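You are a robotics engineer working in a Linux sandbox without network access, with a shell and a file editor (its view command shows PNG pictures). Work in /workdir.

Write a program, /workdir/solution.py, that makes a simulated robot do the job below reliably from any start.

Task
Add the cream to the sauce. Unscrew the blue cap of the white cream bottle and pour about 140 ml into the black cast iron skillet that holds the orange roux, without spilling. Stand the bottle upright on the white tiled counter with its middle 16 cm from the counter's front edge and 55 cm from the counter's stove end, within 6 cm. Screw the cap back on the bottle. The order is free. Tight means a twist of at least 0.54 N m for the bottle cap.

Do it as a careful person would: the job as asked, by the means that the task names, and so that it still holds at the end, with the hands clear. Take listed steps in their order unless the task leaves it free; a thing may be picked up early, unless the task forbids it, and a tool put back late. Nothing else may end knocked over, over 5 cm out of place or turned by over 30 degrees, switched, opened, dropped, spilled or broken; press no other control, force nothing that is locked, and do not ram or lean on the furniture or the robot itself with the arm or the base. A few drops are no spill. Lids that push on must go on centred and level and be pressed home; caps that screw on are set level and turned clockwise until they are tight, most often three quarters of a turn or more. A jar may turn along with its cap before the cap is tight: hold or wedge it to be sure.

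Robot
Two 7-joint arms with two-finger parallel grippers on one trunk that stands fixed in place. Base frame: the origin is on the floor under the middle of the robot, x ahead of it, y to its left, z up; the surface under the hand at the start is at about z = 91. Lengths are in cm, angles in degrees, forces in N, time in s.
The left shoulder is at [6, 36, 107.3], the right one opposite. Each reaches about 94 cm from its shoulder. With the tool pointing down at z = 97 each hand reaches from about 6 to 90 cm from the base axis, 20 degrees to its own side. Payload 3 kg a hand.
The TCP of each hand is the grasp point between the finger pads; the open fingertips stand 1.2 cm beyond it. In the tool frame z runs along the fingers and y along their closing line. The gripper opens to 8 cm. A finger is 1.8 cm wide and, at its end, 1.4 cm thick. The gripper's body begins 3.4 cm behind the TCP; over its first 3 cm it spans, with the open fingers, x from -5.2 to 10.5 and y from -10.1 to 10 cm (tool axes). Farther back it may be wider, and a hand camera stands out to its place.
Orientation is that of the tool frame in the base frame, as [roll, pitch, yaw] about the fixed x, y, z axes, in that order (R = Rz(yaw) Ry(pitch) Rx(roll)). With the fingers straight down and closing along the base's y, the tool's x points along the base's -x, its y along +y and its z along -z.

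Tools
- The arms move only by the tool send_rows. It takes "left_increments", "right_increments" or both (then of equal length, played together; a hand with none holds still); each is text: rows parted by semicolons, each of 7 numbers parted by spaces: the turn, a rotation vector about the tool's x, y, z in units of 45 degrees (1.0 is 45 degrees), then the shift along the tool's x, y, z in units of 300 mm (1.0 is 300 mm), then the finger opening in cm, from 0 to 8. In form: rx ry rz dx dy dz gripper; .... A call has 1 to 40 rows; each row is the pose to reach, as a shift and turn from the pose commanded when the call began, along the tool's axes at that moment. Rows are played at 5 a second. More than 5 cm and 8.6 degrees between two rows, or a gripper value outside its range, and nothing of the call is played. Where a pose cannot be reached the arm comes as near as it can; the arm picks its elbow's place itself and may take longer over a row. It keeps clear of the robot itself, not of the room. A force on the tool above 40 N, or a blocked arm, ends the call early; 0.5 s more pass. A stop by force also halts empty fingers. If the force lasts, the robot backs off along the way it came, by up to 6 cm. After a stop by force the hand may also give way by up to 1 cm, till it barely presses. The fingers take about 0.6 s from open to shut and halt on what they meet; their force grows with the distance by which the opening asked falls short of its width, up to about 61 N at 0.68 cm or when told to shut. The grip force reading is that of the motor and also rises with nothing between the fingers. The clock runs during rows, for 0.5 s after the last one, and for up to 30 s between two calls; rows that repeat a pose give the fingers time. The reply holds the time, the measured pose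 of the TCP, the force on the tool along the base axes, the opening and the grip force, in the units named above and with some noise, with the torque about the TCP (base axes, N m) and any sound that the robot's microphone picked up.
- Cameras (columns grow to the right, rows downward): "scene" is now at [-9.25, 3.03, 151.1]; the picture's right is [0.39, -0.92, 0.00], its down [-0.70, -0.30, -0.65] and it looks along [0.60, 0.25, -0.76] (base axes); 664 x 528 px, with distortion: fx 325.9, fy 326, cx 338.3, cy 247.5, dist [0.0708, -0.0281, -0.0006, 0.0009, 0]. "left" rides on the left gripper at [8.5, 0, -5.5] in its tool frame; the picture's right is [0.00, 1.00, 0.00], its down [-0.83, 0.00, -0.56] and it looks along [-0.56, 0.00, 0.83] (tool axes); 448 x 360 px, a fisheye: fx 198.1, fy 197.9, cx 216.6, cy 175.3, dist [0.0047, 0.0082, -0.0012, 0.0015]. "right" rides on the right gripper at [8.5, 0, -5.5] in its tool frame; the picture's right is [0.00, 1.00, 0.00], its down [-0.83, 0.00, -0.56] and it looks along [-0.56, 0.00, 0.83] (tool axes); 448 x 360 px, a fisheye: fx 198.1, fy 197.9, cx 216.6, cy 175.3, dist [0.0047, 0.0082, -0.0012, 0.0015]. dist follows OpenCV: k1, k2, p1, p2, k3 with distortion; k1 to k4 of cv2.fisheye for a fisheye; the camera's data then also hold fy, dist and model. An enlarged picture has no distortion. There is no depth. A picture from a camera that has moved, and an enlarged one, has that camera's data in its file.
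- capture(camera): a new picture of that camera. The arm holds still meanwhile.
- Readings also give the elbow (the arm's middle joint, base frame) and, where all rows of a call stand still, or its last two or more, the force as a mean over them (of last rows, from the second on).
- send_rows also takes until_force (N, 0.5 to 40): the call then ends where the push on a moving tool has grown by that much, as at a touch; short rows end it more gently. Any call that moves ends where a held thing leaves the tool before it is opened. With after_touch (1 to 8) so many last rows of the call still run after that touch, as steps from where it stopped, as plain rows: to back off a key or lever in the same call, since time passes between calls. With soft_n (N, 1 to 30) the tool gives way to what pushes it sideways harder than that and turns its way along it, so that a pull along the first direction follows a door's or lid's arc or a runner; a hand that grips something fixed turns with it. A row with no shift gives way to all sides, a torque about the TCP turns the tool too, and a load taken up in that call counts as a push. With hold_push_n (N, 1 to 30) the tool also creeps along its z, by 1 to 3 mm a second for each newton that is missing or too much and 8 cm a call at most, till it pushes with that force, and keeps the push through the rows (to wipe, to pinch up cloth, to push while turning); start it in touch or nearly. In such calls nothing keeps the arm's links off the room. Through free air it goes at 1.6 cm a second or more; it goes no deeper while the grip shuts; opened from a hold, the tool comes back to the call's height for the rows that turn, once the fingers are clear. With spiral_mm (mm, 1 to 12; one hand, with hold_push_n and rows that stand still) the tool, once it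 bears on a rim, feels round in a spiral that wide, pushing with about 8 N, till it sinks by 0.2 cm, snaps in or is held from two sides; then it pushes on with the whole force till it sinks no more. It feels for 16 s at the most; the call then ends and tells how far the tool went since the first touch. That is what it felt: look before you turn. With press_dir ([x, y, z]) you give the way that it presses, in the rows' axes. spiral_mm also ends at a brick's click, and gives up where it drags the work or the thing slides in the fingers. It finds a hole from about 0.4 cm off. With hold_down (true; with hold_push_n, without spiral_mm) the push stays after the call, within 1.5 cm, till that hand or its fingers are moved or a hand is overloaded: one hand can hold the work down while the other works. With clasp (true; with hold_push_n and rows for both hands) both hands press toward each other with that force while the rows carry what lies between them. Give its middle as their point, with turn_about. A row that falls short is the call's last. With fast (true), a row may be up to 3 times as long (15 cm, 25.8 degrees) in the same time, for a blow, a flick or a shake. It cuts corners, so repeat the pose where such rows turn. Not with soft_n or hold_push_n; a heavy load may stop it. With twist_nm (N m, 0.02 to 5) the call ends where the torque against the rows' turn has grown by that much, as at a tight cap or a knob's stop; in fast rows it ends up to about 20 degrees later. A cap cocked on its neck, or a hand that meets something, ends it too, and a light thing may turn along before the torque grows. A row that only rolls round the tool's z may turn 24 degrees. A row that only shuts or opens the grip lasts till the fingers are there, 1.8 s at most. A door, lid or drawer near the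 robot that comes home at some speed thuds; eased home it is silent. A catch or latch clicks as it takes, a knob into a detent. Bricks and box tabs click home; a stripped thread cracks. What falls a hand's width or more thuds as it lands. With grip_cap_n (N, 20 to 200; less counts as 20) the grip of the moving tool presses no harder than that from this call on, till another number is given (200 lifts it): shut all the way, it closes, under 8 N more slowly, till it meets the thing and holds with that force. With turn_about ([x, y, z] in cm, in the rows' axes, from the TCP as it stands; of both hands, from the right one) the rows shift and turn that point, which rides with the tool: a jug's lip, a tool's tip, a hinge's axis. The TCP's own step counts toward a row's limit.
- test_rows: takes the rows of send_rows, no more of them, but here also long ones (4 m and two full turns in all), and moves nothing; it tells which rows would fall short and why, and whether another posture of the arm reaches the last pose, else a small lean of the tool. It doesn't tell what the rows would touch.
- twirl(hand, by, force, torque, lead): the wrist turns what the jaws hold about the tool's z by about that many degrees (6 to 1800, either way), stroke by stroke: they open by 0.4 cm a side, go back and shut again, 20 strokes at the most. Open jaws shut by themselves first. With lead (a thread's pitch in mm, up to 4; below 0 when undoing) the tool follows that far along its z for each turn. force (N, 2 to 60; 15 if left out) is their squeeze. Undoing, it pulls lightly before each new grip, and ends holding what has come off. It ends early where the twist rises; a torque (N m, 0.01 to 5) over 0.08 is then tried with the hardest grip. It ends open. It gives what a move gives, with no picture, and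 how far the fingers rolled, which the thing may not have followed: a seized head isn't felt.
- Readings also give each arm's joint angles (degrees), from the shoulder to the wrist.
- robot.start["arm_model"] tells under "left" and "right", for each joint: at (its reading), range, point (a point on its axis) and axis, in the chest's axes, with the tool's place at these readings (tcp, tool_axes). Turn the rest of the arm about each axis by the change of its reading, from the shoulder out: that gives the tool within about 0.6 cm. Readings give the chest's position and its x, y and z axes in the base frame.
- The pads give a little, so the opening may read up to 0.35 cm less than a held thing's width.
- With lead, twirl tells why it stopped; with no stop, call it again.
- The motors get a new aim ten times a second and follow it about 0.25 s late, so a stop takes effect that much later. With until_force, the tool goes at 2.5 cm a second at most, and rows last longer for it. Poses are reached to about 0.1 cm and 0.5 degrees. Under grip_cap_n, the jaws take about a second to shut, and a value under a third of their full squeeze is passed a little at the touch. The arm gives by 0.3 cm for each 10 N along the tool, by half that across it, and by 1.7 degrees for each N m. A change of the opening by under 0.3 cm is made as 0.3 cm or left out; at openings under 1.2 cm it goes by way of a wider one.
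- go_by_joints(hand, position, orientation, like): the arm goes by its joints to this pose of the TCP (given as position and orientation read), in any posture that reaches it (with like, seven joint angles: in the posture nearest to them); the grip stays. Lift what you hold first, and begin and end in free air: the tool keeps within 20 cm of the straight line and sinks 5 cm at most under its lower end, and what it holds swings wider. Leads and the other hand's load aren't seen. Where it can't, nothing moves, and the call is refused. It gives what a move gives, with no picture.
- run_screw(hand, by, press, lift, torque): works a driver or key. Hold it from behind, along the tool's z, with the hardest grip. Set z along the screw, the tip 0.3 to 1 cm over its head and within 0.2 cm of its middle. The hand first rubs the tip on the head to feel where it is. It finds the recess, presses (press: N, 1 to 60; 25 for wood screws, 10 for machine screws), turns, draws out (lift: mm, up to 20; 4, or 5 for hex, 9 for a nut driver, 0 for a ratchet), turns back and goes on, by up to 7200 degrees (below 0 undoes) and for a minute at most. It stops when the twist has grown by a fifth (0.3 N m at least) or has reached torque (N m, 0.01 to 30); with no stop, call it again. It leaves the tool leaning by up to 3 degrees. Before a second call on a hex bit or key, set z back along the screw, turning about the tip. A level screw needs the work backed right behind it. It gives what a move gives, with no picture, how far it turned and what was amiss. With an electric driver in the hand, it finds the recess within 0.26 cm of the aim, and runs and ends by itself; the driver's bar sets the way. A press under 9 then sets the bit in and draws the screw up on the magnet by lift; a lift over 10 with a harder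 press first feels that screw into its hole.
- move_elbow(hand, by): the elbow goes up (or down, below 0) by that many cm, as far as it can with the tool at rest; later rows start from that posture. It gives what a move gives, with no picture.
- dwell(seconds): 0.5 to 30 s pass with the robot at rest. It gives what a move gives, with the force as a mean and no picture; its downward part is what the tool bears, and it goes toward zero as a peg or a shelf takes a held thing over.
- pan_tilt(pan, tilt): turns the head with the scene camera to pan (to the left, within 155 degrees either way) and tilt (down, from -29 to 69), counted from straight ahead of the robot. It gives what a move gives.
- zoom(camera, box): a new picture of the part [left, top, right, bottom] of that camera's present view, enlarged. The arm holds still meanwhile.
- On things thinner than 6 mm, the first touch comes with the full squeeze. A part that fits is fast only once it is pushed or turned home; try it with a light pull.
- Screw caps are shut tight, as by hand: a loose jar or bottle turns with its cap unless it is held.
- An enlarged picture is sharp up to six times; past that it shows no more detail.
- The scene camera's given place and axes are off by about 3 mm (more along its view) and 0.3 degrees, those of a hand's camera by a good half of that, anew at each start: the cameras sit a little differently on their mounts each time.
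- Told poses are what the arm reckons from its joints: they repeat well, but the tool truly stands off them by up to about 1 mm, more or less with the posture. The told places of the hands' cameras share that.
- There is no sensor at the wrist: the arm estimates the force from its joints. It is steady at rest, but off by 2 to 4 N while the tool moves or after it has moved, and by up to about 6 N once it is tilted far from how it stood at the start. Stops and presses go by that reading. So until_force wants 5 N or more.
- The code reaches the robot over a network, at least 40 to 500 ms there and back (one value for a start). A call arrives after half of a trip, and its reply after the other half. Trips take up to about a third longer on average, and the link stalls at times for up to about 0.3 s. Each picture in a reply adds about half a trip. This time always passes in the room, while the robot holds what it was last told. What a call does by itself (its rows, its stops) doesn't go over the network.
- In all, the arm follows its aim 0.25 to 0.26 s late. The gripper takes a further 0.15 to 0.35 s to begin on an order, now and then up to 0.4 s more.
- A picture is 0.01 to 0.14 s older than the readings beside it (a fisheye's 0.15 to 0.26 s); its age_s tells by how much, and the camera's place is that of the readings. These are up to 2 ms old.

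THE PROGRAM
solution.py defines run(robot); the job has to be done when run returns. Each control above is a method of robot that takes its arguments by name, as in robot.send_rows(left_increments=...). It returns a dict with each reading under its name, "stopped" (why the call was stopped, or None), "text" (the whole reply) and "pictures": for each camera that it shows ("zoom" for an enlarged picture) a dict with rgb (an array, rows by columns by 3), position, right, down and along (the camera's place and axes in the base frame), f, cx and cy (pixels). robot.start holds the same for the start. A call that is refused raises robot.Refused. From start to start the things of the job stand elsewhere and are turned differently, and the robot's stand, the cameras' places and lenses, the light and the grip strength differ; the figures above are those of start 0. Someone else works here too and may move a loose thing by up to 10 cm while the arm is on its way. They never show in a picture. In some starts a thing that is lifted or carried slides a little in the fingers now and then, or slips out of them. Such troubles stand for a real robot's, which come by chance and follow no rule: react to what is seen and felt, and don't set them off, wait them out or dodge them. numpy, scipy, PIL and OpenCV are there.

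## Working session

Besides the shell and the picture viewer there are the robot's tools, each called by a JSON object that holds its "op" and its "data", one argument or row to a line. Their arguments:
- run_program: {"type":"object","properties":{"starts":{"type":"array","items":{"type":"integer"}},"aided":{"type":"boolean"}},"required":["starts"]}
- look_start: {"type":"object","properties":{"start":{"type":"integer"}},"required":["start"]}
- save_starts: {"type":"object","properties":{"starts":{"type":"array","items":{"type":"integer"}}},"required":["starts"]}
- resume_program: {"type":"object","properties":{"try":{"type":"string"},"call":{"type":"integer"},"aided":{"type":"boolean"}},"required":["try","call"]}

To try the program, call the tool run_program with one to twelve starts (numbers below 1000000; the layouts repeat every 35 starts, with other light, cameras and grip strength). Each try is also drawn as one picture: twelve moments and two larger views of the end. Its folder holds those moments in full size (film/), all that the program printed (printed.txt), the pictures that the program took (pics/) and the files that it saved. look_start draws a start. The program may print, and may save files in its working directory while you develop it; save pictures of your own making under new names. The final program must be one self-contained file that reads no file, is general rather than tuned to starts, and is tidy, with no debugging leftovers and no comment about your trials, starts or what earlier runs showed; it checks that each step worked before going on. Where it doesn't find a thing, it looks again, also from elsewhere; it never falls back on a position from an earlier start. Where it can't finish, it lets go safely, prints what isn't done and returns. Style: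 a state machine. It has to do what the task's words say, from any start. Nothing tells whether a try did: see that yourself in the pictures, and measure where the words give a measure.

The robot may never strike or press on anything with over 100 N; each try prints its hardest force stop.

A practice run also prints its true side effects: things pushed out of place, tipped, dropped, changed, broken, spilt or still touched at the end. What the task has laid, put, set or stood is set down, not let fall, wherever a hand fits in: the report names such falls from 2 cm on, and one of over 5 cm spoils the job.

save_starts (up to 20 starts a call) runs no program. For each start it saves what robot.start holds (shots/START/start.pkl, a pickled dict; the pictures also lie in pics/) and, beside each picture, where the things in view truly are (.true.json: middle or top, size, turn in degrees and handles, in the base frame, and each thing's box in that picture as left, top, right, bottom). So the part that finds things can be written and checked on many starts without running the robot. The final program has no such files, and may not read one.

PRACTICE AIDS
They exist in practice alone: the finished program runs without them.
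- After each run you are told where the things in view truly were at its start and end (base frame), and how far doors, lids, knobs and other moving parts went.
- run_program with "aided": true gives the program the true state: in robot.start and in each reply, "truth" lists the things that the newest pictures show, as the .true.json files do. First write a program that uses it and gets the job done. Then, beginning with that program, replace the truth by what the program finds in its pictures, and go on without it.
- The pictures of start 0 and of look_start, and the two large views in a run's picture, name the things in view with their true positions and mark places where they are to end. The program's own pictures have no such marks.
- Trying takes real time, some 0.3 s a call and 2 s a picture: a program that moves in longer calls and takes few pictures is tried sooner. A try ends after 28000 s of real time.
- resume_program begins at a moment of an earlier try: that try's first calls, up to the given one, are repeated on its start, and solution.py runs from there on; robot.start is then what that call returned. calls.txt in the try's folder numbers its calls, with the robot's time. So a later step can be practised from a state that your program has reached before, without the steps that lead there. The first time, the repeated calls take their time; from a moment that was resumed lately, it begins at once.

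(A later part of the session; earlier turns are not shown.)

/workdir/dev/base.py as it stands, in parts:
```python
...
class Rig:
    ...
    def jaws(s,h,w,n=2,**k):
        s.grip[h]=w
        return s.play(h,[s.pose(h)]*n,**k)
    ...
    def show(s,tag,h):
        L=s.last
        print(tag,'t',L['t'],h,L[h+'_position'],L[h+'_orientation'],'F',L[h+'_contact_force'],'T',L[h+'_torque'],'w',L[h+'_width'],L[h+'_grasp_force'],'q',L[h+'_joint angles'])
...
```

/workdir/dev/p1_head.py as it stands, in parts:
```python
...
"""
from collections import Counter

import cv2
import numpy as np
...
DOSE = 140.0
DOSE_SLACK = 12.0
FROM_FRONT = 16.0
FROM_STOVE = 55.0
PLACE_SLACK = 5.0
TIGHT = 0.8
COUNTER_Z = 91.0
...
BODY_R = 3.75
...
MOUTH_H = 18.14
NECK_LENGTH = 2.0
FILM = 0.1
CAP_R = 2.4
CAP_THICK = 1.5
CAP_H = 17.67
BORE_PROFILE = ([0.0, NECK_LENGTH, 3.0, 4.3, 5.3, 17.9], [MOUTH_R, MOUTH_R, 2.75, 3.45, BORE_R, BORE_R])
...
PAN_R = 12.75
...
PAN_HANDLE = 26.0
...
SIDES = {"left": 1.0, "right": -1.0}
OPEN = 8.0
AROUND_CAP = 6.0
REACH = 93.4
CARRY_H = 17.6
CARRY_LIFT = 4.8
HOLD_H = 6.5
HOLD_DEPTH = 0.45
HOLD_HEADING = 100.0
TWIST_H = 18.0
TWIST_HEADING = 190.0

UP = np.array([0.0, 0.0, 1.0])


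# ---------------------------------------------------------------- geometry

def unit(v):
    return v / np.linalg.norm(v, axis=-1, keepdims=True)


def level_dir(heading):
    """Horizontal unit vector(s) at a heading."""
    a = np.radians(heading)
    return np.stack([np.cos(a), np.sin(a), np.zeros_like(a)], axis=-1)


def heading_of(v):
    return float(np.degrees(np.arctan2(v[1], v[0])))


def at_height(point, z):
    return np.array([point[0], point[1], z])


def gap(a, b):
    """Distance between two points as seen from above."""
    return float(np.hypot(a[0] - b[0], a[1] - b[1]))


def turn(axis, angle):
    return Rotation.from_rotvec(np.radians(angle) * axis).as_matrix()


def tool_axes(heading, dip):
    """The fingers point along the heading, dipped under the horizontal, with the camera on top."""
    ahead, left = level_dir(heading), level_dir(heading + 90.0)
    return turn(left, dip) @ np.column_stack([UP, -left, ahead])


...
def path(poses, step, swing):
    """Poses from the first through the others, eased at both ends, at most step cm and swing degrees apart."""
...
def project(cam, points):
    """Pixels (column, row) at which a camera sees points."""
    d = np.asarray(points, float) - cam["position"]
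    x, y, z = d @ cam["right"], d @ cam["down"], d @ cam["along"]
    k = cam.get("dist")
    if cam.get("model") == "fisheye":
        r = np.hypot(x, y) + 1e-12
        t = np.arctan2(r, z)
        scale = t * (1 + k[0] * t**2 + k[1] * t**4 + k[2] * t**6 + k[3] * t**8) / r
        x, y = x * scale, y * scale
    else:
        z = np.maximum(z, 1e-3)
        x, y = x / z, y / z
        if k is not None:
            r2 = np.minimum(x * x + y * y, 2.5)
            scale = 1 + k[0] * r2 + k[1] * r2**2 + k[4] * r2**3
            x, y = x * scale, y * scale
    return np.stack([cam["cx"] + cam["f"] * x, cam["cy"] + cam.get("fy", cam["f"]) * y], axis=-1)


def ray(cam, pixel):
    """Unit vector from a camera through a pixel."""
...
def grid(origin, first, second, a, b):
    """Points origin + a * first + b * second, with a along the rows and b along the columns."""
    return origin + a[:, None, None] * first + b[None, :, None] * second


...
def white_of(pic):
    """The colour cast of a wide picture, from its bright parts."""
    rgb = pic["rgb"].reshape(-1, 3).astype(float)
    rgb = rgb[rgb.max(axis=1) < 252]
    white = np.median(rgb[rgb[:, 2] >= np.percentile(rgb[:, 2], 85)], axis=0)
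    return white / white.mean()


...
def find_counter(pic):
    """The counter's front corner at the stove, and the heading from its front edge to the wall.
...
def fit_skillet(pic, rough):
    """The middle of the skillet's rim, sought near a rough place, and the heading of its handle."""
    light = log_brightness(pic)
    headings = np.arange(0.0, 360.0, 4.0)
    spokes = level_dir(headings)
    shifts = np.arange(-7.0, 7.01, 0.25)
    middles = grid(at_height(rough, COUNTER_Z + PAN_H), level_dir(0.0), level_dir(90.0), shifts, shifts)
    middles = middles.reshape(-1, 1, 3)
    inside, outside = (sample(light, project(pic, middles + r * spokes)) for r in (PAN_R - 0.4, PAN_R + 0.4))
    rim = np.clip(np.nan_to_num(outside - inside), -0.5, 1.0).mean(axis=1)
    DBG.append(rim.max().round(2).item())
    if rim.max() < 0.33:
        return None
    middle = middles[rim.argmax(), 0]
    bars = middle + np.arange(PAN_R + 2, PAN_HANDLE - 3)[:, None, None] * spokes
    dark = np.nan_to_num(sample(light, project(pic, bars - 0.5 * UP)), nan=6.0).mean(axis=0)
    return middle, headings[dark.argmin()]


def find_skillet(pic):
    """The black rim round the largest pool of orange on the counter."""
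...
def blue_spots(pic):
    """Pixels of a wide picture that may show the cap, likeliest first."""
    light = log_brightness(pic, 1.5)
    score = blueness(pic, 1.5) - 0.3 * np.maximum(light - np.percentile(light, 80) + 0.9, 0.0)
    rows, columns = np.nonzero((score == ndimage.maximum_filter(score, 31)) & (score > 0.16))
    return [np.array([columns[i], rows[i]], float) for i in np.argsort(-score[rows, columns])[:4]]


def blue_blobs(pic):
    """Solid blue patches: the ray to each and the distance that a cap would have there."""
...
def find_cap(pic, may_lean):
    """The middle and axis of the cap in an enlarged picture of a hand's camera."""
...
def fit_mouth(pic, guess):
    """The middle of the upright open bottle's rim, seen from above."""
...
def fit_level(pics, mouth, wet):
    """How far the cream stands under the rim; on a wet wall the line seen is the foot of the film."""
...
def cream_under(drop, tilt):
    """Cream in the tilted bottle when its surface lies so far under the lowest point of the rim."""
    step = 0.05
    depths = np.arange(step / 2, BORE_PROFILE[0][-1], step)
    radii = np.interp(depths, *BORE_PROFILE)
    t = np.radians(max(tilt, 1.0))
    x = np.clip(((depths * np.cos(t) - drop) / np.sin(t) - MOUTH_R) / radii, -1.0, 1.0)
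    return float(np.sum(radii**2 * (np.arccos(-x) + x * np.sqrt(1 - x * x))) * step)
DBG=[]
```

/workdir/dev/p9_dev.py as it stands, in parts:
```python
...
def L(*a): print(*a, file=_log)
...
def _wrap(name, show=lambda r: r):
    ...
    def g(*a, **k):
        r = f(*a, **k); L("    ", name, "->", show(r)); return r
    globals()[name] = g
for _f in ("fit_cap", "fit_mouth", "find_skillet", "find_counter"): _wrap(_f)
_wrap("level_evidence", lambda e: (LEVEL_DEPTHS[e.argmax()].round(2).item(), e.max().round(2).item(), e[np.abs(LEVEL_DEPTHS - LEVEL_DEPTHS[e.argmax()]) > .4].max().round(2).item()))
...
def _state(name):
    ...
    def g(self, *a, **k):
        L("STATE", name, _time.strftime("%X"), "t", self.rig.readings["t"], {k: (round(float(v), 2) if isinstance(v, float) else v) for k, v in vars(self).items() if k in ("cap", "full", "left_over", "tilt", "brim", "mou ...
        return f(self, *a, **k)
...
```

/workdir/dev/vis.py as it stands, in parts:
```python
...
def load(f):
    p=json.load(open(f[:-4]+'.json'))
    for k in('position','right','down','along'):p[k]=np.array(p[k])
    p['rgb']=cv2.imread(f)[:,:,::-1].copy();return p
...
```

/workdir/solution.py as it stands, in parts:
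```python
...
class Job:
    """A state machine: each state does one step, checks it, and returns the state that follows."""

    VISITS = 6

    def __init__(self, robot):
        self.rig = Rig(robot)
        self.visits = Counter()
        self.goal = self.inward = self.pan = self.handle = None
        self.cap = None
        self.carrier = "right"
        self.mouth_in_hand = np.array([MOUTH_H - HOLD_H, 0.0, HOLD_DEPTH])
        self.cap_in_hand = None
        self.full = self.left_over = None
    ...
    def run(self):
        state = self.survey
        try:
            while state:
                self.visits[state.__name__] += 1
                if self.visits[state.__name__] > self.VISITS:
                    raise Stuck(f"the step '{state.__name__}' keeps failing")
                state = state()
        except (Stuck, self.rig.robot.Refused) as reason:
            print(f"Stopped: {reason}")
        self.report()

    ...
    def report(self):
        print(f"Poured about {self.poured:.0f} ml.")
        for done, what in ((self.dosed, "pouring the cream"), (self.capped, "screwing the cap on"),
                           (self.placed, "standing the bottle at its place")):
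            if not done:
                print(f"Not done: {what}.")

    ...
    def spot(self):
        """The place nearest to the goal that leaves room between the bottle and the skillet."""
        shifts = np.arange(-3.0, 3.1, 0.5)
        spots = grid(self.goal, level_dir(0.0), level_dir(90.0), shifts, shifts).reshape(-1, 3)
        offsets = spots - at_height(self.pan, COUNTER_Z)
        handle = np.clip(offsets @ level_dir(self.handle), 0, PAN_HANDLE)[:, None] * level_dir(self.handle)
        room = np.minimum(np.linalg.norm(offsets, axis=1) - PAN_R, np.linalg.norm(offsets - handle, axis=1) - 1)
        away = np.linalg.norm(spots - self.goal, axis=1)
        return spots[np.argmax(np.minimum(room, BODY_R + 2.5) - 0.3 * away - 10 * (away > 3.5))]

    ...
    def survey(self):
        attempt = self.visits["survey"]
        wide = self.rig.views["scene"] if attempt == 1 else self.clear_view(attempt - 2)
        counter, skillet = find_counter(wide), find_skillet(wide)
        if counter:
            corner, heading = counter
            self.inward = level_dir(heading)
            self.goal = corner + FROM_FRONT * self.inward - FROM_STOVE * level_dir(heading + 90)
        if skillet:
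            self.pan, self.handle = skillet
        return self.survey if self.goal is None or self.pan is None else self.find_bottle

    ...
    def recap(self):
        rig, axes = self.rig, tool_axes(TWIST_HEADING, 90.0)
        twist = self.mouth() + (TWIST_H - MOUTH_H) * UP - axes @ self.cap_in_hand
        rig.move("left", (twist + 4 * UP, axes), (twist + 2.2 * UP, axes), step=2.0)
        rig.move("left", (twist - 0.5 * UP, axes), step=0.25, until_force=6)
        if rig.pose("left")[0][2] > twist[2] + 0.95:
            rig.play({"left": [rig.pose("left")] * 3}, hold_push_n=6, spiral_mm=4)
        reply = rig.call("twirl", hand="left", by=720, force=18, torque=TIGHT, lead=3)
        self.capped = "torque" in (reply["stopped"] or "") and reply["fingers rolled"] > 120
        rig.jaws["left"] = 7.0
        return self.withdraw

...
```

```bash
cd /workdir/dev && cp p3_job.py old_p3.py && cp p2_rig.py old_p2.py && cat > p2_rig.py <<'E'


# ---------------------------------------------------------------- the robot

class Stuck(Exception):
    """The job cannot go on."""


class Halted(Exception):
    """A move was cut short: a hand met something or lost its load."""


class Rig:
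    """The robot's controls in terms of poses; a pose is a place and a matrix with the tool's axes as columns."""

    def __init__(self, robot):
        self.robot = robot
        self.readings = dict(robot.start)
        self.jaws = {hand: OPEN for hand in SIDES}
        self.loads = {}
        self.views = {name: dict(pic, white=white_of(pic)) for name, pic in robot.start["pictures"].items()}
        self.view_poses = {hand: self.pose(hand) for hand in SIDES}
        self.shoulders = {hand: np.add(robot.start["arm_model"][hand]["point"][0], robot.start["chest position"])
                          for hand in SIDES}

    def call(self, control, **arguments):
        reply = getattr(self.robot, control)(**arguments)
        self.readings.update(reply)
        return reply

    def pose(self, hand):
        axes = Rotation.from_euler("xyz", self.readings[hand + "_orientation"], degrees=True).as_matrix()
        return np.array(self.readings[hand + "_position"], float), axes

    def holds(self, hand, radius):
        return hand in self.loads and -0.5 < self.readings[hand + "_width"] - 2 * radius < 0.2

    def lost(self, hand):
        return hand in self.loads and not self.holds(hand, self.loads[hand])

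    def play(self, paths, **options):
        """Plays a list of poses for each given hand; with until_force, tells whether it ended at a touch."""
        count = max(map(len, paths.values()))
        for first in range(0, count, 40):
            rows = {}
            for hand, poses in paths.items():
                here, axes = self.pose(hand)
                poses = (poses + poses[-1:] * (count - len(poses)))[first:first + 40]
                numbers = [[*Rotation.from_matrix(axes.T @ a).as_rotvec(degrees=True) / 45, *axes.T @ (p - here) / 30,
                            self.jaws[hand]] for p, a in poses]
                rows[hand + "_increments"] = "; ".join(" ".join(f"{n:.5f}" for n in row) for row in numbers)
            stopped = self.call("send_rows", **rows, **options)["stopped"]
            if any(map(self.lost, paths)) or (stopped and "until_force" not in options):
                raise Halted(stopped or "a hand lost its load", list(paths))
            if stopped:
                return True
        return False

    def move_all(self, stops, step=4.5, swing=8.0, **options):
        paths = {hand: path([self.pose(hand), *poses], step, swing) + [poses[-1]] for hand, poses in stops.items()}
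        return self.play(paths, **options)

    def move(self, hand, *stops, **options):
        return self.move_all({hand: stops}, **options)

    def shift(self, hand, offset, **options):
        here, axes = self.pose(hand)
        return self.move(hand, (here + offset, axes), **options)

    def back_off(self, hand, distance, **options):
        self.shift(hand, -distance * self.pose(hand)[1][:, 2], **options)

    def grip(self, hand, radius, force):
        """Shuts the fingers on a round thing; opens them again where it is not between them."""
        self.jaws[hand] = 0.0
        self.play({hand: [self.pose(hand)] * 2}, grip_cap_n=force)
        self.loads[hand] = radius
        if self.lost(hand):
            self.release(hand)
        return hand in self.loads

    def release(self, hand, opening=OPEN):
        self.loads.pop(hand, None)
        self.jaws[hand] = opening
        self.play({hand: [self.pose(hand)] * 2})

    def capture(self, camera):
        pic = self.call("capture", camera=camera)["pictures"][camera]
        self.views[camera] = dict(pic, white=self.views[camera]["white"])
        if camera in SIDES:
            self.view_poses[camera] = self.pose(camera)
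        return self.views[camera]

    def camera(self, name):
        """A camera's data as it stands now."""
        view = self.views[name]
        if name not in SIDES:
            return view
        (then, old_axes), (now, axes) = self.view_poses[name], self.pose(name)
        change = axes @ old_axes.T
        return dict(view, position=now + change @ (view["position"] - then),
                    **{key: change @ view[key] for key in ("right", "down", "along")})

    def zoom(self, name, point, radius):
        """An enlarged picture of what lies within a radius of a point."""
        camera = self.camera(name)
        size = np.array(camera["rgb"].shape[1::-1])
        share = 2 * radius * camera["f"] / np.linalg.norm(point - camera["position"]) / size[1]
        half = np.clip(share, 1 / 6, 0.95) * size / 2
        middle = np.clip(project(camera, point), half, size - half)
        box = [int(v) for v in np.r_[middle - half, middle + half]]
        return dict(self.call("zoom", camera=name, box=box)["pictures"]["zoom"], white=camera["white"])

    def face(self, pan, tilt):
        self.call("pan_tilt", pan=pan, tilt=tilt)
        return self.capture("scene")
E
cat > p3_job.py <<'E'


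# ---------------------------------------------------------------- the job

class Job:
    """A state machine: each state does one step, checks it, and returns the state that follows.

    The closed bottle is carried to its place by the cap. There the right hand takes it by the body, while the
    left hand turns the cap and, with its camera, reads the level of the cream before and after pouring.
    """

    VISITS = 8

    def __init__(self, robot):
        self.rig = Rig(robot)
        self.visits = Counter()
        self.interrupted = self.halted_hands = None
        self.lookouts = 0
        self.goal = self.inward = self.pan = self.handle = self.cap = None
        self.carrier = "right"
        self.mouth_in_hand = self.mouth_error = self.cap_in_hand = None
        self.full = self.left_over = self.tilt = None
        self.brim = BRIM
        self.pours = 0
        self.aloft = False
        self.capped = True
        self.placed = False

    def run(self):
        state = self.survey
        try:
            while state:
                state = self.step(state)
        except (Stuck, self.rig.robot.Refused) as reason:
            print(f"Stopped: {reason}.")
            self.let_go()
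        self.report()

    def step(self, state):
        self.visits[state.__name__] += 1
        if self.visits[state.__name__] > self.VISITS:
            raise Stuck(f"the step '{state.__name__}' keeps failing")
        try:
            return state()
        except Halted as halt:
            reason, self.halted_hands = halt.args
            print(f"The step '{state.__name__}' was cut short: {reason}.")
            if state != self.recover:
                self.interrupted = state
            return self.recover

    def let_go(self):
        """Puts down whatever is held and clears the hands."""
        for action in (self.put_down_bottle, self.put_down_cap, self.clear_hands):
            with suppress(Halted, self.rig.robot.Refused):
                action()

    def report(self):
        print(f"Poured about {self.poured:.0f} ml.")
        for done, what in ((self.dosed, f"pouring {DOSE:.0f} ml"), (self.capped, "screwing the cap on"),
                           (self.placed, "standing the bottle at its place")):
            if not done:
                print(f"Not done: {what}.")

    @property
    def poured(self):
        return 0.0 if self.full is None else self.full - self.left_over

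    @property
    def dosed(self):
        return self.poured > DOSE - DOSE_SLACK

    @property
    def pouring_over(self):
        return self.dosed or self.pours == POURS

    # ---- places and poses

    def rest(self, hand):
        if hand == "right":
            return np.array([42.0, -36.0, 118.0]), tool_axes(80.0, 0.0)
        aside = 36.0 if self.pan is None else max(36.0, self.pan[1] + 20)
        return np.array([38.0, aside, 119.0]), tool_axes(TWIST_HEADING, 90.0)

    def fetch_axes(self):
        heading = heading_of(self.cap - self.rig.shoulders[self.carrier])
        bend = np.interp(gap(self.cap, self.rig.shoulders[self.carrier]), [40, 88, REACH], [45, 15, 12])
        return tool_axes(heading - SIDES[self.carrier] * bend, 0.0)

    def mouth(self):
        here, axes = self.rig.pose("right")
        return here + axes @ self.mouth_in_hand

    def note_mouth(self, point):
        """Notes where the bottle, standing on the counter, is in the right hand."""
        here, axes = self.rig.pose("right")
        self.mouth_in_hand = axes.T @ (at_height(point, COUNTER_Z + MOUTH_H) - here)

    def spot(self):
        """The place nearest to the goal that leaves room between the bottle and the skillet."""
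        shifts = np.arange(-3.0, 3.1, 0.5)
        spots = grid(self.goal, level_dir(0.0), level_dir(90.0), shifts, shifts).reshape(-1, 3)
        offsets = spots - at_height(self.pan, COUNTER_Z)
        handle = np.clip(offsets @ level_dir(self.handle), 0, PAN_HANDLE)[:, None] * level_dir(self.handle)
        room = np.minimum(np.linalg.norm(offsets, axis=1) - PAN_R, np.linalg.norm(offsets - handle, axis=1) - 1)
        away = np.linalg.norm(spots - self.goal, axis=1)
        return spots[np.argmax(np.minimum(room, BODY_R + 2.5) - 0.3 * away - 10 * (away > 3.5))]

    def tipped(self, tilt):
        """The right hand behind the skillet, rolled so that the bottle tips toward its middle."""
        ahead = level_dir(POUR_HEADING)
        behind = self.pan - (self.mouth_in_hand[0] + 4.5) * level_dir(POUR_HEADING + 90) - 3.0 * ahead
        height = np.interp(tilt, [20.0, 60.0], [TRAVEL_H, POUR_H])
        return at_height(behind, COUNTER_Z + height), turn(ahead, -tilt) @ tool_axes(POUR_HEADING, 0.0)

    # ---- moves

    def ducked(self, hand):
        """A first stop that takes a hand which points down from under the wall cupboard."""
        here, axes = self.rig.pose(hand)
        return (np.minimum(here, [42.0, np.inf, 119.0]) if axes[2, 2] < -0.5 else here), axes

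    def set_down(self, hand, height):
        """Lowers a thing, held at that height over the counter, until it is borne."""
        rig = self.rig
        here, axes = rig.pose(hand)
        rig.move(hand, (at_height(here, COUNTER_Z + height + 2.5), axes), step=2.0)
        for _ in range(3):
            touched = rig.move(hand, (at_height(here, COUNTER_Z + height - 1.0), axes), step=0.35, until_force=8)
            if not touched or rig.pose(hand)[0][2] < COUNTER_Z + height + 0.5:
                return

    def put_down_bottle(self):
        rig = self.rig
        if self.capped and rig.holds(self.carrier, CAP_R):
            rig.shift(self.carrier, -2 * CARRY_LIFT * UP, step=0.4, until_force=8)
        elif self.aloft and rig.holds("right", BODY_R):
            self.stand()

    def put_down_cap(self):
        if self.rig.holds("left", CAP_R):
            here, axes = self.rig.pose("left")
            high = COUNTER_Z + MOUTH_H + 4
            self.rig.move("left", (at_height(here, high), axes), (at_height(self.mouth(), high), axes))
            self.set_down("left", TWIST_H + 0.5)

    def clear_hands(self):
        rig = self.rig
        for hand in list(rig.loads):
            rig.release(hand, OPEN if hand == "right" else AROUND_CAP)
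            rig.back_off(hand, 8.0, step=1.2)

    def take_body(self, middle):
        """Takes the bottle that stands at a place with the right hand."""
        rig, axes = self.rig, tool_axes(HOLD_HEADING, 0.0)
        grasp = at_height(middle, COUNTER_Z + HOLD_H) - HOLD_DEPTH * axes[:, 2]
        rig.move("right", (grasp - 6 * axes[:, 2], axes))
        rig.move("right", (grasp, axes), step=1.0)
        self.note_mouth(middle)
        return rig.grip("right", BODY_R, 200)

    def twist_cap(self, **how):
        """Turns the cap with the left hand; gives the reply and the stops that lift and unwind the hand."""
        rig = self.rig
        wrist = rig.readings["left_joint angles"][6]
        reply = rig.call("twirl", hand="left", **how)
        rig.loads["left"], rig.jaws["left"] = CAP_R, 0.0
        if rig.lost("left"):
            rig.release("left", AROUND_CAP)
        above = rig.pose("left")[0] + 3.5 * UP
        wound = reply["left_joint angles"][6] - wrist
        return reply, [(above, tool_axes(TWIST_HEADING + share * wound, 90.0)) for share in (1.0, 0.5, 0.0)]

    # ---- looking

    def look_around(self):
        """Takes a wide picture from another viewpoint each time; gives the name of its camera."""
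        rig = self.rig
        camera, heading, dip = LOOKOUTS[self.lookouts % len(LOOKOUTS)]
        self.lookouts += 1
        rig.move_all({hand: [self.ducked(hand), self.rest(hand)] for hand in SIDES})
        if camera == "scene":
            rig.face(heading, dip)
        else:
            rig.move(camera, (np.array([56.0, SIDES[camera] * 20.0, 117.0]), tool_axes(heading, dip)))
            rig.capture(camera)
        return camera

    def spy_cap(self, camera):
        """The middle of the cap on the standing bottle, sought from afar."""
        wide = self.rig.views[camera]
        for pixel in blue_spots(wide):
            pic = self.rig.zoom(camera, wide["position"] + 100 * ray(wide, pixel), 14.0)
            for way, distance in blue_blobs(pic):
                standing = (COUNTER_Z + CAP_H + 0.5 - pic["position"][2]) / way[2]
                if 0.85 < distance / standing < 1.2:
                    return pic["position"] + standing * way
        return None

    def look_at_cap(self, hand, guess, radius, may_lean=True):
        """The middle and axis of the cap as a hand's camera sees it, first sought near a guess."""
        rig = self.rig
        cap = find_cap(rig.zoom(hand, guess, radius), may_lean)
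        if not cap:
            wide = rig.capture(hand)
            guesses = [wide["position"] + distance * way for way, distance in blue_blobs(wide) if distance < 45]
            for guess in guesses[:3]:
                cap = cap or find_cap(rig.zoom(hand, guess, radius), may_lean)
        return cap

    def look_at_held_cap(self):
        """The middle and axis of the cap in the left hand, along the tool's axes."""
        here, axes = self.rig.pose("left")
        cap = find_cap(self.rig.zoom("left", here, 3.8), True)
        return cap and (axes.T @ (cap[0] - here), axes.T @ cap[1])

    def look_into_bottle(self, mouth, slant, height):
        """A picture of the left camera from a height over the mouth, at a slant from the vertical."""
        rig, axes = self.rig, tool_axes(TWIST_HEADING, 90.0)
        here, now = rig.pose("left")
        lens = axes @ now.T @ (rig.camera("left")["position"] - here)
        there = mouth + height * (UP + np.tan(np.radians(slant)) * axes[:, 0]) - lens
        over = [(at_height(there, mouth[2] + 4.5), axes)] if gap(here, there) > 6 else []
        rig.move("left", *over, (there, axes))
        return rig.zoom("left", mouth, 3.0)

    def look_at_mouth(self, guess):
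        """The picture in which the mouth was found, and its middle as the left camera sees it."""
        for slant in (14.0, 24.0, 4.0):
            pic = self.look_into_bottle(guess, slant, 10.0)
            seen = fit_mouth(pic, guess)
            if seen is not None:
                return pic, seen
        raise Stuck("the bottle's mouth is not to be seen")

    def track_skillet(self):
        """Looks at the skillet again; tells whether it has been moved."""
        pic = self.rig.face(heading_of(self.pan), 52.0)
        skillet = fit_skillet(pic, self.pan)
        if skillet is None or gap(skillet[0], self.pan) < 1.5:
            return False
        self.pan, self.handle = skillet
        return True

    # ---- states

    def survey(self):
        """Finds the goal on the counter and the skillet."""
        wide = self.rig.views["scene" if self.visits["survey"] == 1 else self.look_around()]
        counter = self.goal is None and find_counter(wide)
        if counter:
            corner, heading = counter
            self.inward = level_dir(heading)
            self.goal = corner + FROM_FRONT * self.inward - FROM_STOVE * level_dir(heading + 90)
        if self.pan is None:
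            self.pan, self.handle = find_skillet(wide) or (None, None)
        return self.survey if self.goal is None or self.pan is None else self.find_bottle

    def find_bottle(self):
        self.cap = self.spy_cap("scene" if self.visits["find_bottle"] == 1 else self.look_around())
        return self.find_bottle if self.cap is None else self.approach

    def approach(self):
        """Brings the hand that reaches the bottle best before its cap."""
        rig = self.rig
        right, left = (gap(self.cap, rig.shoulders[hand]) for hand in ("right", "left"))
        self.carrier, other = ("right", "left") if right < max(left, REACH - 5) else ("left", "right")
        side, axes = SIDES[self.carrier], self.fetch_axes()
        ready = np.array([50.0, side * 22.0, 117.0]), tool_axes(-side * 60.0, 0.0)
        before = self.cap - 13 * axes[:, 2] + 2.5 * UP
        rig.move_all({self.carrier: [self.ducked(self.carrier), ready, (before + 4 * UP, axes), (before, axes)],
                      other: [self.ducked(other), self.rest(other)]})
        return self.grip_cap

    def grip_cap(self):
        """Takes the closed bottle by its cap, from the side."""
        rig, hand = self.rig, self.carrier
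        far = self.look_at_cap(hand, self.cap, 7.0)
        if not far or gap(far[0], rig.shoulders[hand]) > REACH + 1:
            return self.retreat
        self.cap = far[0]
        axes = self.fetch_axes()
        rig.move(hand, (self.cap - 10 * axes[:, 2] + 2.5 * UP, axes), (self.cap - 6 * axes[:, 2], axes), step=3.0)
        near = self.look_at_cap(hand, self.cap, 4.0)
        if near and gap(near[0], self.cap) < 1.5:
            self.cap, axes = near[0], leaning(near[1]) @ axes
            rig.move(hand, (self.cap + axes @ [CARRY_H - CAP_H, 0.0, -0.1], axes), step=2.0)
            if rig.grip(hand, CAP_R, 45):
                return self.carry
        rig.shift(hand, 2.5 * UP - 6 * axes[:, 2])
        return self.grip_cap

    def retreat(self):
        """Draws back from where the bottle is not."""
        here, axes = self.rig.pose(self.carrier)
        self.rig.move(self.carrier, (at_height(here - 6 * axes[:, 2], 118.0), axes))
        return self.find_bottle

    def carry(self):
        """Carries the closed bottle to its place and stands it there."""
        rig, hand = self.rig, self.carrier
        self.track_skillet()
        here, axes, spot = rig.pose(hand)[0], self.fetch_axes(), self.spot()
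        high = max(COUNTER_Z + CARRY_H + CARRY_LIFT, here[2] + 2)
        lifted = at_height(here - self.inward, high)
        out = lifted - np.clip((lifted - spot) @ self.inward, 0, 16) * self.inward
        end_axes = tool_axes(HOLD_HEADING if hand == "right" else HOLD_HEADING - 180, 0.0)
        rig.move(hand, (lifted, axes), step=1.5)
        rig.move(hand, (out, axes), (at_height(spot, high), end_axes), step=2.2, swing=5.0)
        self.set_down(hand, CARRY_H)
        self.cap = spot + CAP_H * UP
        rig.release(hand)
        rig.back_off(hand, 8.0, step=3.0)
        if hand == "left":
            rig.move(hand, (at_height(spot - 16 * end_axes[:, 2], 118.0), end_axes), self.rest(hand))
        return self.verify if self.pouring_over else self.hold_body

    def hold_body(self):
        """Takes the closed bottle by its body, which leaves the open fingers very little room."""
        views = [tool_axes(HOLD_HEADING + 55, 0.0), tool_axes(HOLD_HEADING, 0.0)]
        seen = []
        self.carrier = "right"
        for axes in views:
            self.rig.move("right", (self.cap - 11 * axes[:, 2] + 2 * UP, axes))
            cap = self.look_at_cap("right", self.cap, 4.0, may_lean=False)
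            if not cap or gap(cap[0], self.goal) > PLACE_SLACK:
                return self.grip_cap
            seen.append(cap[0])
            self.cap = at_height(cap[0], COUNTER_Z + CAP_H)
        # The camera's mounting error turns with the hand, so two views from different sides reveal it.
        error = np.r_[0, np.linalg.solve((views[1] - views[0])[:2, 1:], (seen[1] - seen[0])[:2])]
        if np.linalg.norm(error) > 0.9:
            return self.hold_body
        if self.take_body(self.cap - axes @ error):
            self.placed = True
            return self.uncap
        self.rig.back_off("right", 8.0, step=1.5)
        return self.hold_body

    def uncap(self):
        """Unscrews the cap and lifts it off."""
        rig, axes = self.rig, tool_axes(TWIST_HEADING, 90.0)
        twist = self.mouth() + (TWIST_H - MOUTH_H) * UP
        rig.jaws["left"] = AROUND_CAP
        rig.move("left", (twist + 9 * UP, axes), (twist + 4 * UP, axes))
        rig.move("left", (twist, axes), step=1.2)
        self.capped = False
        _, way_up = self.twist_cap(by=-900, force=30, torque=2.5, lead=-PITCH)
        if not rig.holds("left", CAP_R):
            rig.move("left", *way_up)
            return self.uncap
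        # Turning the cap has centred the hand on the neck: that tells the left camera's errors.
        self.note_mouth(rig.pose("left")[0])
        rig.move("left", way_up[0], step=0.5, until_force=12, grip_cap_n=30)
        if rig.pose("left")[0][2] < way_up[0][0][2] - 2.5:
            rig.release("left", AROUND_CAP)
            rig.move("left", *way_up)
            return self.uncap
        rig.move("left", *way_up)
        self.mouth_error = self.cap_in_hand = None
        return self.gauge

    def gauge(self):
        """Looks into the bottle: where it stands in the hand, and how much cream it holds."""
        slanted, seen = self.look_at_mouth(self.mouth())
        if self.mouth_error is None:
            self.mouth_error = seen - self.mouth()
        self.note_mouth(seen - self.mouth_error)
        pics = [slanted]
        for slant, height in ((0.0, 4.8), (-8.0, 6.5), (26.0, 10.0)):
            pics.append(self.look_into_bottle(seen, slant, height))
            depth = fit_level(pics, seen, wet=self.pours > 0)
            if depth is not None:
                break
        self.cap_in_hand = self.cap_in_hand or self.look_at_held_cap()
        cream = None if depth is None else cream_under(depth, 0.0)
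        if self.full is None:
            self.full = self.left_over = cream
        elif cream is not None and abs(cream - self.left_over) < 0.5 * DOSE:
            self.left_over = cream
        return self.gauge if self.full is None else self.proceed

    def proceed(self):
        """Picks the next step for the open bottle."""
        height, _, depth = self.mouth_in_hand
        if abs(depth - HOLD_DEPTH) > 0.25 or abs(MOUTH_H - HOLD_H - height) > 0.5:
            return self.regrip
        return self.recap if self.pouring_over else self.pour

    def regrip(self):
        """Lets the open bottle stand by itself and takes it anew."""
        rig = self.rig
        guess = at_height(self.mouth(), COUNTER_Z + MOUTH_H)
        rig.release("right")
        rig.back_off("right", 6.0, step=1.2)
        mouth = self.look_at_mouth(guess)[1] - self.mouth_error
        if not self.take_body(mouth):
            return self.regrip
        self.aloft = False
        return self.stand if gap(mouth, self.goal) > PLACE_SLACK else self.proceed

    def pour(self):
        """Tips the bottle over the skillet to the tilt at which it keeps back all but the dose."""
        rig = self.rig
        if self.tilt:
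            self.brim = brentq(lambda brim: cream_under(-brim, self.tilt) - self.left_over, -3.0, 5.0)
        tilt = brentq(lambda tilt: cream_under(-self.brim, tilt) - max(self.full - DOSE, 10.0), 5.0, 175.0)
        rig.move("left", (at_height(rig.pose("left")[0], 117.0), self.rest("left")[1]), self.rest("left"))
        here, axes = rig.pose("right")
        self.aloft, self.placed = True, False
        rig.move("right", (at_height(here, COUNTER_Z + TRAVEL_H), axes), step=2.0)
        rig.move("right", self.tipped(0.0), step=3.0, swing=6.0)
        if self.track_skillet():
            rig.move("right", self.tipped(0.0), step=3.0)
        rig.play({"right": [self.tipped(t) for t in np.r_[3:tilt - 40:6, tilt - 38:tilt + 1:2]]})
        self.tilt, self.left_over, self.pours = tilt, self.full - DOSE, self.pours + 1
        rig.call("dwell", seconds=5)
        return self.stand

    def stand(self):
        """Rights the open bottle and stands it at its place."""
        rig = self.rig
        here, axes = rig.pose("right")
        tilt = np.degrees(np.arccos(min(axes[2, 0], 1.0)))
        self.aloft = True
        if tilt > 10:
            righting = [self.tipped(t) for t in np.linspace(tilt, 0.0, 10)[1:]]
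        else:
            righting = [(at_height(here, COUNTER_Z + TRAVEL_H), axes)]
        axes = tool_axes(HOLD_HEADING, 0.0)
        over = at_height(self.spot() - axes @ self.mouth_in_hand, COUNTER_Z + TRAVEL_H)
        rig.move("right", *righting, (over, axes), step=3.0, swing=6.0)
        self.set_down("right", MOUTH_H - self.mouth_in_hand[0])
        self.note_mouth(self.mouth())
        self.aloft, self.placed = False, True
        return self.gauge

    def recap(self):
        """Sets the cap level on the neck and screws it tight."""
        rig, axes = self.rig, tool_axes(TWIST_HEADING, 90.0)
        held = self.look_at_held_cap()
        slide = held[0] - self.cap_in_hand[0] if held and self.cap_in_hand else np.zeros(3)
        self.note_mouth(self.look_at_mouth(self.mouth())[1] - self.mouth_error)
        twist = self.mouth() + (TWIST_H - MOUTH_H) * UP
        seat = twist - axes @ slide
        rig.move("left", (seat + 4.5 * UP, axes), (seat + 2.4 * UP, axes), step=2.0)
        rig.move("left", (seat - 0.5 * UP, axes), step=0.25, until_force=6)
        if rig.pose("left")[0][2] > seat[2] + 0.95:
            rig.play({"left": [rig.pose("left")] * 3}, hold_push_n=6, spiral_mm=4)
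        reply, way_up = self.twist_cap(by=720, force=18, torque=TIGHT, lead=PITCH)
        self.capped = "torque" in (reply["stopped"] or "") and reply["fingers rolled"] > 120
        rig.move("left", *way_up, step=2.0)
        return self.withdraw if self.capped else self.uncap

    def withdraw(self):
        rig = self.rig
        rig.move("left", (self.mouth() + 9 * UP, self.rest("left")[1]), self.rest("left"))
        self.cap = at_height(self.mouth(), COUNTER_Z + CAP_H)
        self.clear_hands()
        return self.verify

    def verify(self):
        """Sees, with the hands clear, that the closed bottle stands upright at its place."""
        self.carrier, axes = "right", tool_axes(HOLD_HEADING, 0.0)
        self.rig.move("right", (self.cap - 15 * axes[:, 2] + 2 * UP, axes))
        cap = self.look_at_cap("right", self.cap, 4.5)
        self.placed = bool(cap) and gap(cap[0], self.goal) < PLACE_SLACK and abs(cap[0][2] - self.cap[2]) < 1.0
        return None if self.placed else self.grip_cap

    def recover(self):
        """Takes stock after a move was cut short."""
        rig = self.rig
        if self.interrupted == self.carry and rig.lost(self.carrier):
            self.cap = at_height(rig.pose(self.carrier)[0], COUNTER_Z + CAP_H)
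            rig.release(self.carrier)
            rig.back_off(self.carrier, 8.0, step=3.0)
            return self.grip_cap
        if rig.lost("right"):
            return self.regrip
        if self.aloft:
            return self.stand
        if rig.lost("left"):
            raise Stuck("the cap has fallen")
        for hand in set(self.halted_hands) - set(rig.loads):
            rig.back_off(hand, 5.0, step=2.0)
        return self.interrupted


def run(robot):
    Job(robot).run()
E
python3 - <<'E'
import re
s=open('p1_head.py').read()
s=s.replace("from collections import Counter\n","from collections import Counter\nfrom contextlib import suppress\n")
s=s.replace("DOSE_SLACK = 12.0\n","DOSE_SLACK = 13.0\nPOURS = 3\n").replace("TIGHT = 0.8","TIGHT = 0.9")
s=s.replace("FILM = 0.1\n","FILM = 0.1\nBRIM = 0.6\nPITCH = 3.0\n")
s=s.replace("TWIST_HEADING = 190.0\n","""TWIST_HEADING = 190.0
TRAVEL_H = 14.5
POUR_H = 12.8
POUR_HEADING = 80.0
LOOKOUTS = [("scene", 10.0, 45.0), ("scene", 25.0, 42.0), ("scene", -10.0, 42.0), ("right", 30.0, 0.0),
            ("left", -30.0, 0.0), ("scene", 0.0, 55.0), ("scene", 5.0, 30.0)]
""")
s=s.replace('''def tool_axes(''','''def leaning(axis):
    """The turn that takes the vertical to an axis; a lean too small to be sure of counts as none."""
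    pivot = np.cross(UP, axis)
    lean = np.degrees(np.arcsin(np.linalg.norm(pivot)))
    return turn(unit(pivot), lean) if lean > 3 else np.eye(3)


def tool_axes(''')
s=s.replace("shifts = np.arange(-7.0, 7.01, 0.25)","shifts = np.arange(-11.0, 11.01, 0.25)")
open('p1_head.py','w').write(s)
d=open('p9_dev.py').read()
d=re.sub(r'_wrap\("level_evidence".*\n','',d)
d=d.replace('("fit_cap", "fit_mouth", "find_skillet", "find_counter")','("fit_cap", "fit_mouth", "fit_skillet", "find_counter", "fit_level")')
d=d.replace('L("    ", name, "->", show(r)); return r','L("    ", name, "->", show(r), DBG); DBG.clear(); return r')
d=d.replace('"mouth_in_hand", "cap_in_hand")','"mouth_in_hand", "cap_in_hand", "mouth_error")')
open('p9_dev.py','w').write(d)
E
cat t7.py; python3 t7.py | tail -40
```

```text
from p1_head import *
import p1_head
import pickle,json,time
np.set_printoptions(precision=2,suppress=True,linewidth=200)
for s in range(35):
    p=pickle.load(open(f'../shots/{s}/start.pkl','rb'))['pictures']['scene'];p['white']=white_of(p)
    T={t['name']:t for t in json.load(open(f'../shots/{s}/pics/000_scene.true.json'))['things']}
    c=T['front counter']['top'];cor=np.array([c[0]-13,c[1]+82,91]);t0=time.time()
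    f=find_counter(p)
    print(s,f and ((f[0]-cor)[:2],float(f[1]),(f[0]+16*level_dir(f[1])-55*level_dir(f[1]+90)-cor-[16,-55,0])[:2]),getattr(p1_head,'DBG',[0])[-1:])
0 (array([-0.63, -1.11]), 0.5, array([-0.15, -0.96])) []
1 (array([-2.07, -1.78]), 2.0, array([-0.16, -1.19])) []
2 (array([-0.75, -0.5 ]), 0.0, array([-0.75, -0.5 ])) []
3 (array([-0.53, -0.21]), 1.0, array([0.43, 0.08])) []
4 (array([-0.55, -0.56]), 0.5, array([-0.07, -0.42])) []
5 (array([-0.68, -1.12]), 1.0, array([ 0.28, -0.83])) []
6 (array([-1.78, -0.7 ]), 1.5, array([-0.35, -0.27])) []
7 (array([0.1 , 0.44]), 0.5, array([0.58, 0.59])) []
8 (array([-0.35, -0.06]), 0.5, array([0.13, 0.08])) []
9 (array([-0.77, -0.46]), 1.0, array([ 0.18, -0.17])) []
10 (array([-0.35,  0.19]), 0.5, array([0.13, 0.33])) []
11 (array([-2.35, -1.04]), 2.0, array([-0.44, -0.45])) []
12 (array([ 0.69, -0.39]), -1.0, array([-0.27, -0.66])) []
13 (array([-0.8 , -0.81]), 0.5, array([-0.32, -0.67])) []
14 (array([-0.44, -0.12]), 1.0, array([0.51, 0.17])) []
15 (array([-0.55, -0.31]), 0.5, array([-0.07, -0.17])) []
16 (array([-2.15, -1.85]), 2.5, array([ 0.24, -1.1 ])) []
17 (array([-0.55, -1.06]), 0.5, array([-0.07, -0.92])) []
18 (array([-0.59, -0.56]), 0.5, array([-0.11, -0.42])) []
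19 (array([-0.84, -0.81]), 0.5, array([-0.36, -0.67])) []
20 (array([-0.69, -0.37]), 1.0, array([ 0.27, -0.08])) []
21 (array([-0.35, -0.06]), 0.5, array([0.13, 0.08])) []
22 (array([-0.64, -0.31]), 0.5, array([-0.16, -0.17])) []
23 (array([ 0.25, -0.25]), 0.0, array([ 0.25, -0.25])) []
24 (array([-0.1 , -0.06]), 0.5, array([0.38, 0.08])) []
25 (array([-0.6 , -0.06]), 0.5, array([-0.12,  0.08])) []
26 (array([0.5 , 0.25]), 0.0, array([0.5 , 0.25])) []
27 (array([-0.85, -0.06]), 0.5, array([-0.37,  0.08])) []
28 (array([-0.84, -1.31]), 0.5, array([-0.36, -1.17])) []
29 (array([-0.85, -0.06]), 0.5, array([-0.37,  0.08])) []
30 (array([-0.68, -0.62]), 1.0, array([ 0.27, -0.33])) []
31 (array([0.25, 0.75]), 0.0, array([0.25, 0.75])) []
32 (array([0.5 , 0.25]), 0.0, array([0.5 , 0.25])) []
33 (array([ 0.4 , -0.05]), 0.5, array([0.88, 0.09])) []
34 (array([-0.25, -0.75]), 0.0, array([-0.25, -0.75])) []
```

```bash
cd /workdir/dev && cat > t16.py <<'E'
from p1_head import *
import pickle,json,time
np.set_printoptions(precision=2,suppress=True,linewidth=200)
E=[];t0=time.time()
for s in range(35):
    p=pickle.load(open(f'../shots/{s}/start.pkl','rb'))['pictures']['scene'];p['white']=white_of(p)
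    T={t['name']:t for t in json.load(open(f'../shots/{s}/pics/000_scene.true.json'))['things']}
    f=find_skillet(p);E.append(np.r_[(f[0]-T['cast iron skillet']['centre'])[:2],(f[1]-T['cast iron skillet']['yaw']+180)%360-180,DBG[-1]])
print(np.min(E,0),np.max(E,0),(time.time()-t0)/35)
E
python3 t16.py; cat > datagrab.py <<'E'
_c2=Rig.call
def _c3(self,control,**k):
    if control=='dwell': self.zoom('scene',self.pose('right')[0]+self.pose('right')[1][:,0]*9,20)
    return _c2(self,control,**k)
Rig.call=_c3
E
cat p1_head.py p2_rig.py p3_job.py p9_dev.py datagrab.py > ../solution.py; cd /tmp && python3 -c "import sys;sys.path.insert(0,'/workdir');import solution"
```

```text
[-1.6  -6.9  -4.    0.46] [0.55 6.6  4.   0.72] 0.14857941355024065
```

{"op": "run_program", "data": {
  "starts": [3,8,9],
  "aided": true
}}

```text
start 3: the program ran to its end; ended at 219 s after 67 calls; force stops 0; side effects: none; picture: runs/016_start3/film.png
truly, at the start (base frame, cm): crema bottle middle [87.6, 2.1, 101.2], turned -86.0 degrees; cast iron skillet middle [29.5, 15.9, 93.5], turned -83.0 degrees; front counter top [30.0, -37.0, 91.0], turned -90.0 degrees; dish cupboard light button middle [68.3, -10.2, 140.6], slid to -0.0 (shut 0.0, open 0.2); prep bowl middle [50.9, -18.5, 93.2], turned -90.0 degrees; pasta bowl middle [66.4, -25.3, 94.5], turned -90.0 degrees; pasta bowl middle [66.4, -25.3, 93.3], turned -90.0 degrees; shrimp piece middle [63.1, -3.1, 93.6], turned -61.0 degrees; shrimp piece middle [65.9, -2.6, 94.4], turned -104.0 degrees; shrimp piece middle [65.2, -3.8, 93.6], turned -115.0 degrees; shrimp piece middle [63.6, -0.7, 94.5], turned -121.0 degrees; prep bowl middle [50.5, -34.2, 93.2], turned -60.0 degrees; shrimp piece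 middle [62.4, -0.8, 93.5], turned -102.0 degrees; shrimp piece middle [68.0, -3.6, 93.6], turned -179.0 degrees; garlic clove middle [51.5, -33.4, 91.9], turned 120.0 degrees; shrimp piece middle [67.7, -0.9, 94.4], turned 179.0 degrees
truly, at the end (base frame, cm): crema bottle middle [33.3, -10.4, 100.0], turned -126.0 degrees; cast iron skillet middle [29.3, 16.1, 93.5], turned -83.0 degrees; bottle cap middle [33.3, -10.4, 108.7], turned -58.0 degrees; prep bowl middle [50.9, -18.5, 93.2], turned -90.0 degrees; prep bowl middle [50.5, -34.2, 93.2], turned -60.0 degrees; garlic clove middle [50.7, -35.4, 91.9], turned 0.0 degrees; burner grate middle [38.0, 61.5, 90.9], turned -90.0 degrees; pasta bowl middle [66.4, -25.3, 94.5], turned -90.0 degrees; prep bowl middle [52.0, -50.5, 93.2], turned -20.0 degrees; pasta bowl middle [66.4, -25.3, 93.3], turned -90.0 degrees; cooker dial middle [61.8, -47.4, 97.7], turned to 0.0 degrees (shut 0.0, open 120.0); shrimp piece middle [63.1, -3.1, 93.6], turned -61.0 degrees; sausage slice middle [64.1, 27.1, 93.4], turned -173.0 degrees; shrimp piece middle [62.4, -0.8, 93.5], turned -102.0 degrees; shrimp piece middle [65.2, -3.8, 93.6], turned -115.0 degrees; sausage slice middle [62.6, 23.6, 93.4], turned 111.0 degrees
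truly, parts that move: dish cupboard light button slides from 0 (shut) to 2 (open) mm: -0 at the start, -0 to -0 on the way, -0 at the end; cooker dial turns from 0 (shut) to 120 (open) degrees: 0 at the start, 0 to 0 on the way, 0 at the end
The step 'recap' was cut short: stopped in row 3 (left hand): it sank and bears again, or is held from two sides; the commanded pose is now the measured one.
Poured about 143 ml.

start 8: the program ran to its end; ended at 197 s after 60 calls; force stops 0; side effects: none; picture: runs/016_start8/film.png
truly, at the start (base frame, cm): crema bottle middle [92.6, -2.9, 101.2], turned -86.0 degrees; cast iron skillet middle [31.1, 14.1, 93.5], turned 89.0 degrees; front counter top [35.0, -42.0, 91.0], turned -90.0 degrees; dish cupboard light button middle [73.3, -15.2, 140.6], slid to -0.0 (shut 0.0, open 0.2); prep bowl middle [55.9, -23.5, 93.2], turned -90.0 degrees; pasta bowl middle [71.4, -30.3, 94.5], turned -90.0 degrees; pasta bowl middle [71.4, -30.3, 93.3], turned -90.0 degrees; prep bowl middle [55.5, -39.2, 93.2], turned -60.0 degrees; glass lid middle [82.2, -52.4, 110.0], turned -90.0 degrees; garlic clove middle [56.5, -38.4, 91.9], turned 120.0 degrees; garlic clove middle [54.4, -38.8, 91.9], turned -120.0 degrees; garlic clove middle [55.7, -40.4, 91.9], turned 0.0 degrees; sausage slice middle [64.5, 12.7, 93.5], turned -23.0 degrees; cooker dial middle [66.8, -52.4, 97.7], turned to 0.0 degrees (shut 0.0, open 120.0); shrimp piece middle [68.1, -8.1, 93.6], turned -61.0 degrees; shrimp piece middle [70.2, -8.8, 93.6], turned -115.0 degrees
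truly, at the end (base frame, cm): crema bottle middle [38.2, -15.1, 100.0], turned -19.0 degrees; cast iron skillet middle [30.9, 14.3, 93.5], turned 90.0 degrees; front counter top [35.0, -42.0, 91.0], turned -90.0 degrees; bottle cap middle [38.2, -15.1, 108.7], turned 70.0 degrees; prep bowl middle [55.9, -23.5, 93.2], turned -90.0 degrees; prep bowl middle [55.5, -39.2, 93.2], turned -60.0 degrees; garlic clove middle [56.5, -38.4, 91.9], turned 120.0 degrees; garlic clove middle [55.7, -40.4, 91.9], turned 0.0 degrees; pasta bowl middle [71.4, -30.3, 94.5], turned -90.0 degrees; prep bowl middle [57.0, -55.5, 93.2], turned -20.0 degrees; burner grate middle [43.0, 56.5, 90.9], turned -90.0 degrees; pasta bowl middle [71.4, -30.3, 93.3], turned -90.0 degrees; cooker dial middle [66.8, -52.4, 97.7], turned to 0.0 degrees (shut 0.0, open 120.0); shrimp piece middle [68.1, -8.1, 93.6], turned -61.0 degrees; stove oven dial middle [26.2, 48.5, 83.3], turned to 0.0 degrees (shut 0.0, open 260.0); shrimp piece middle [67.4, -5.8, 93.5], turned -102.0 degrees
truly, parts that move: dish cupboard light button slides from 0 (shut) to 2 (open) mm: -0 at the start, -0 to -0 on the way, -0 at the end; cooker dial turns from 0 (shut) to 120 (open) degrees: 0 at the start, 0 to 0 on the way, 0 at the end; stove oven dial turns from 0 (shut) to 260 (open) degrees: 0 at the start, 0 to 0 on the way, 0 at the end
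Poured about 138 ml.

start 9: the program ran to its end; ended at 227 s after 67 calls; force stops 0; side effects: none; picture: runs/016_start9/film.png
truly, at the start (base frame, cm): crema bottle middle [87.6, 2.1, 101.2], turned -86.0 degrees; cast iron skillet middle [26.8, 16.5, 93.5], turned 89.0 degrees; front counter top [30.0, -37.0, 91.0], turned -90.0 degrees; sausage slice middle [59.5, 17.7, 93.5], turned -23.0 degrees; sausage slice middle [62.9, 19.9, 94.1], turned -156.0 degrees; sausage half slice middle [61.1, 15.6, 93.4], turned 100.0 degrees; sausage slice middle [62.2, 19.5, 93.4], turned 44.0 degrees; sausage slice middle [62.6, 23.6, 93.4], turned 111.0 degrees; sausage slice middle [64.8, 21.2, 94.7], turned -47.0 degrees; sausage half slice middle [60.6, 11.2, 93.5], turned -178.0 degrees; sausage slice middle [63.8, 15.3, 94.1], turned 3.0 degrees; sausage slice middle [65.2, 18.1, 94.2], turned -64.0 degrees; sausage slice middle [64.1, 27.1, 93.4], turned -173.0 degrees; sausage slice middle [66.5, 24.2, 94.1], turned 70.0 degrees; sausage half slice middle [62.7, 10.4, 93.5], turned 178.0 degrees; sausage slice middle [67.7, 18.9, 94.9], turned -114.0 degrees
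truly, at the end (base frame, cm): crema bottle middle [33.2, -10.0, 100.0], turned -125.0 degrees; cast iron skillet middle [26.6, 16.7, 93.5], turned 89.0 degrees; front counter top [30.0, -37.0, 91.0], turned -90.0 degrees; bottle cap middle [33.2, -10.0, 108.7], turned -33.0 degrees; prep bowl middle [50.9, -18.5, 93.2], turned -90.0 degrees; prep bowl middle [50.5, -34.2, 93.2], turned -60.0 degrees; garlic clove middle [49.4, -33.8, 91.9], turned -120.0 degrees; garlic clove middle [51.5, -33.4, 91.9], turned 120.0 degrees; garlic clove middle [50.7, -35.4, 91.9], turned 0.0 degrees; pasta bowl middle [66.4, -25.3, 94.5], turned -90.0 degrees; prep bowl middle [52.0, -50.5, 93.2], turned -20.0 degrees; pasta bowl middle [66.4, -25.3, 93.3], turned -90.0 degrees; cooker dial middle [61.8, -47.4, 97.7], turned to 0.0 degrees (shut 0.0, open 120.0); sausage slice middle [64.1, 27.1, 93.4], turned -173.0 degrees; sausage slice middle [62.6, 23.6, 93.4], turned 111.0 degrees; sausage slice middle [59.5, 17.7, 93.5], turned -23.0 degrees
truly, parts that move: cooker dial turns from 0 (shut) to 120 (open) degrees: 0 at the start, 0 to 0 on the way, 0 at the end
The step 'recap' was cut short: stopped in row 3 (left hand): it sank and bears again, or is held from two sides; the commanded pose is now the measured one.
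Poured about 156 ml.
```

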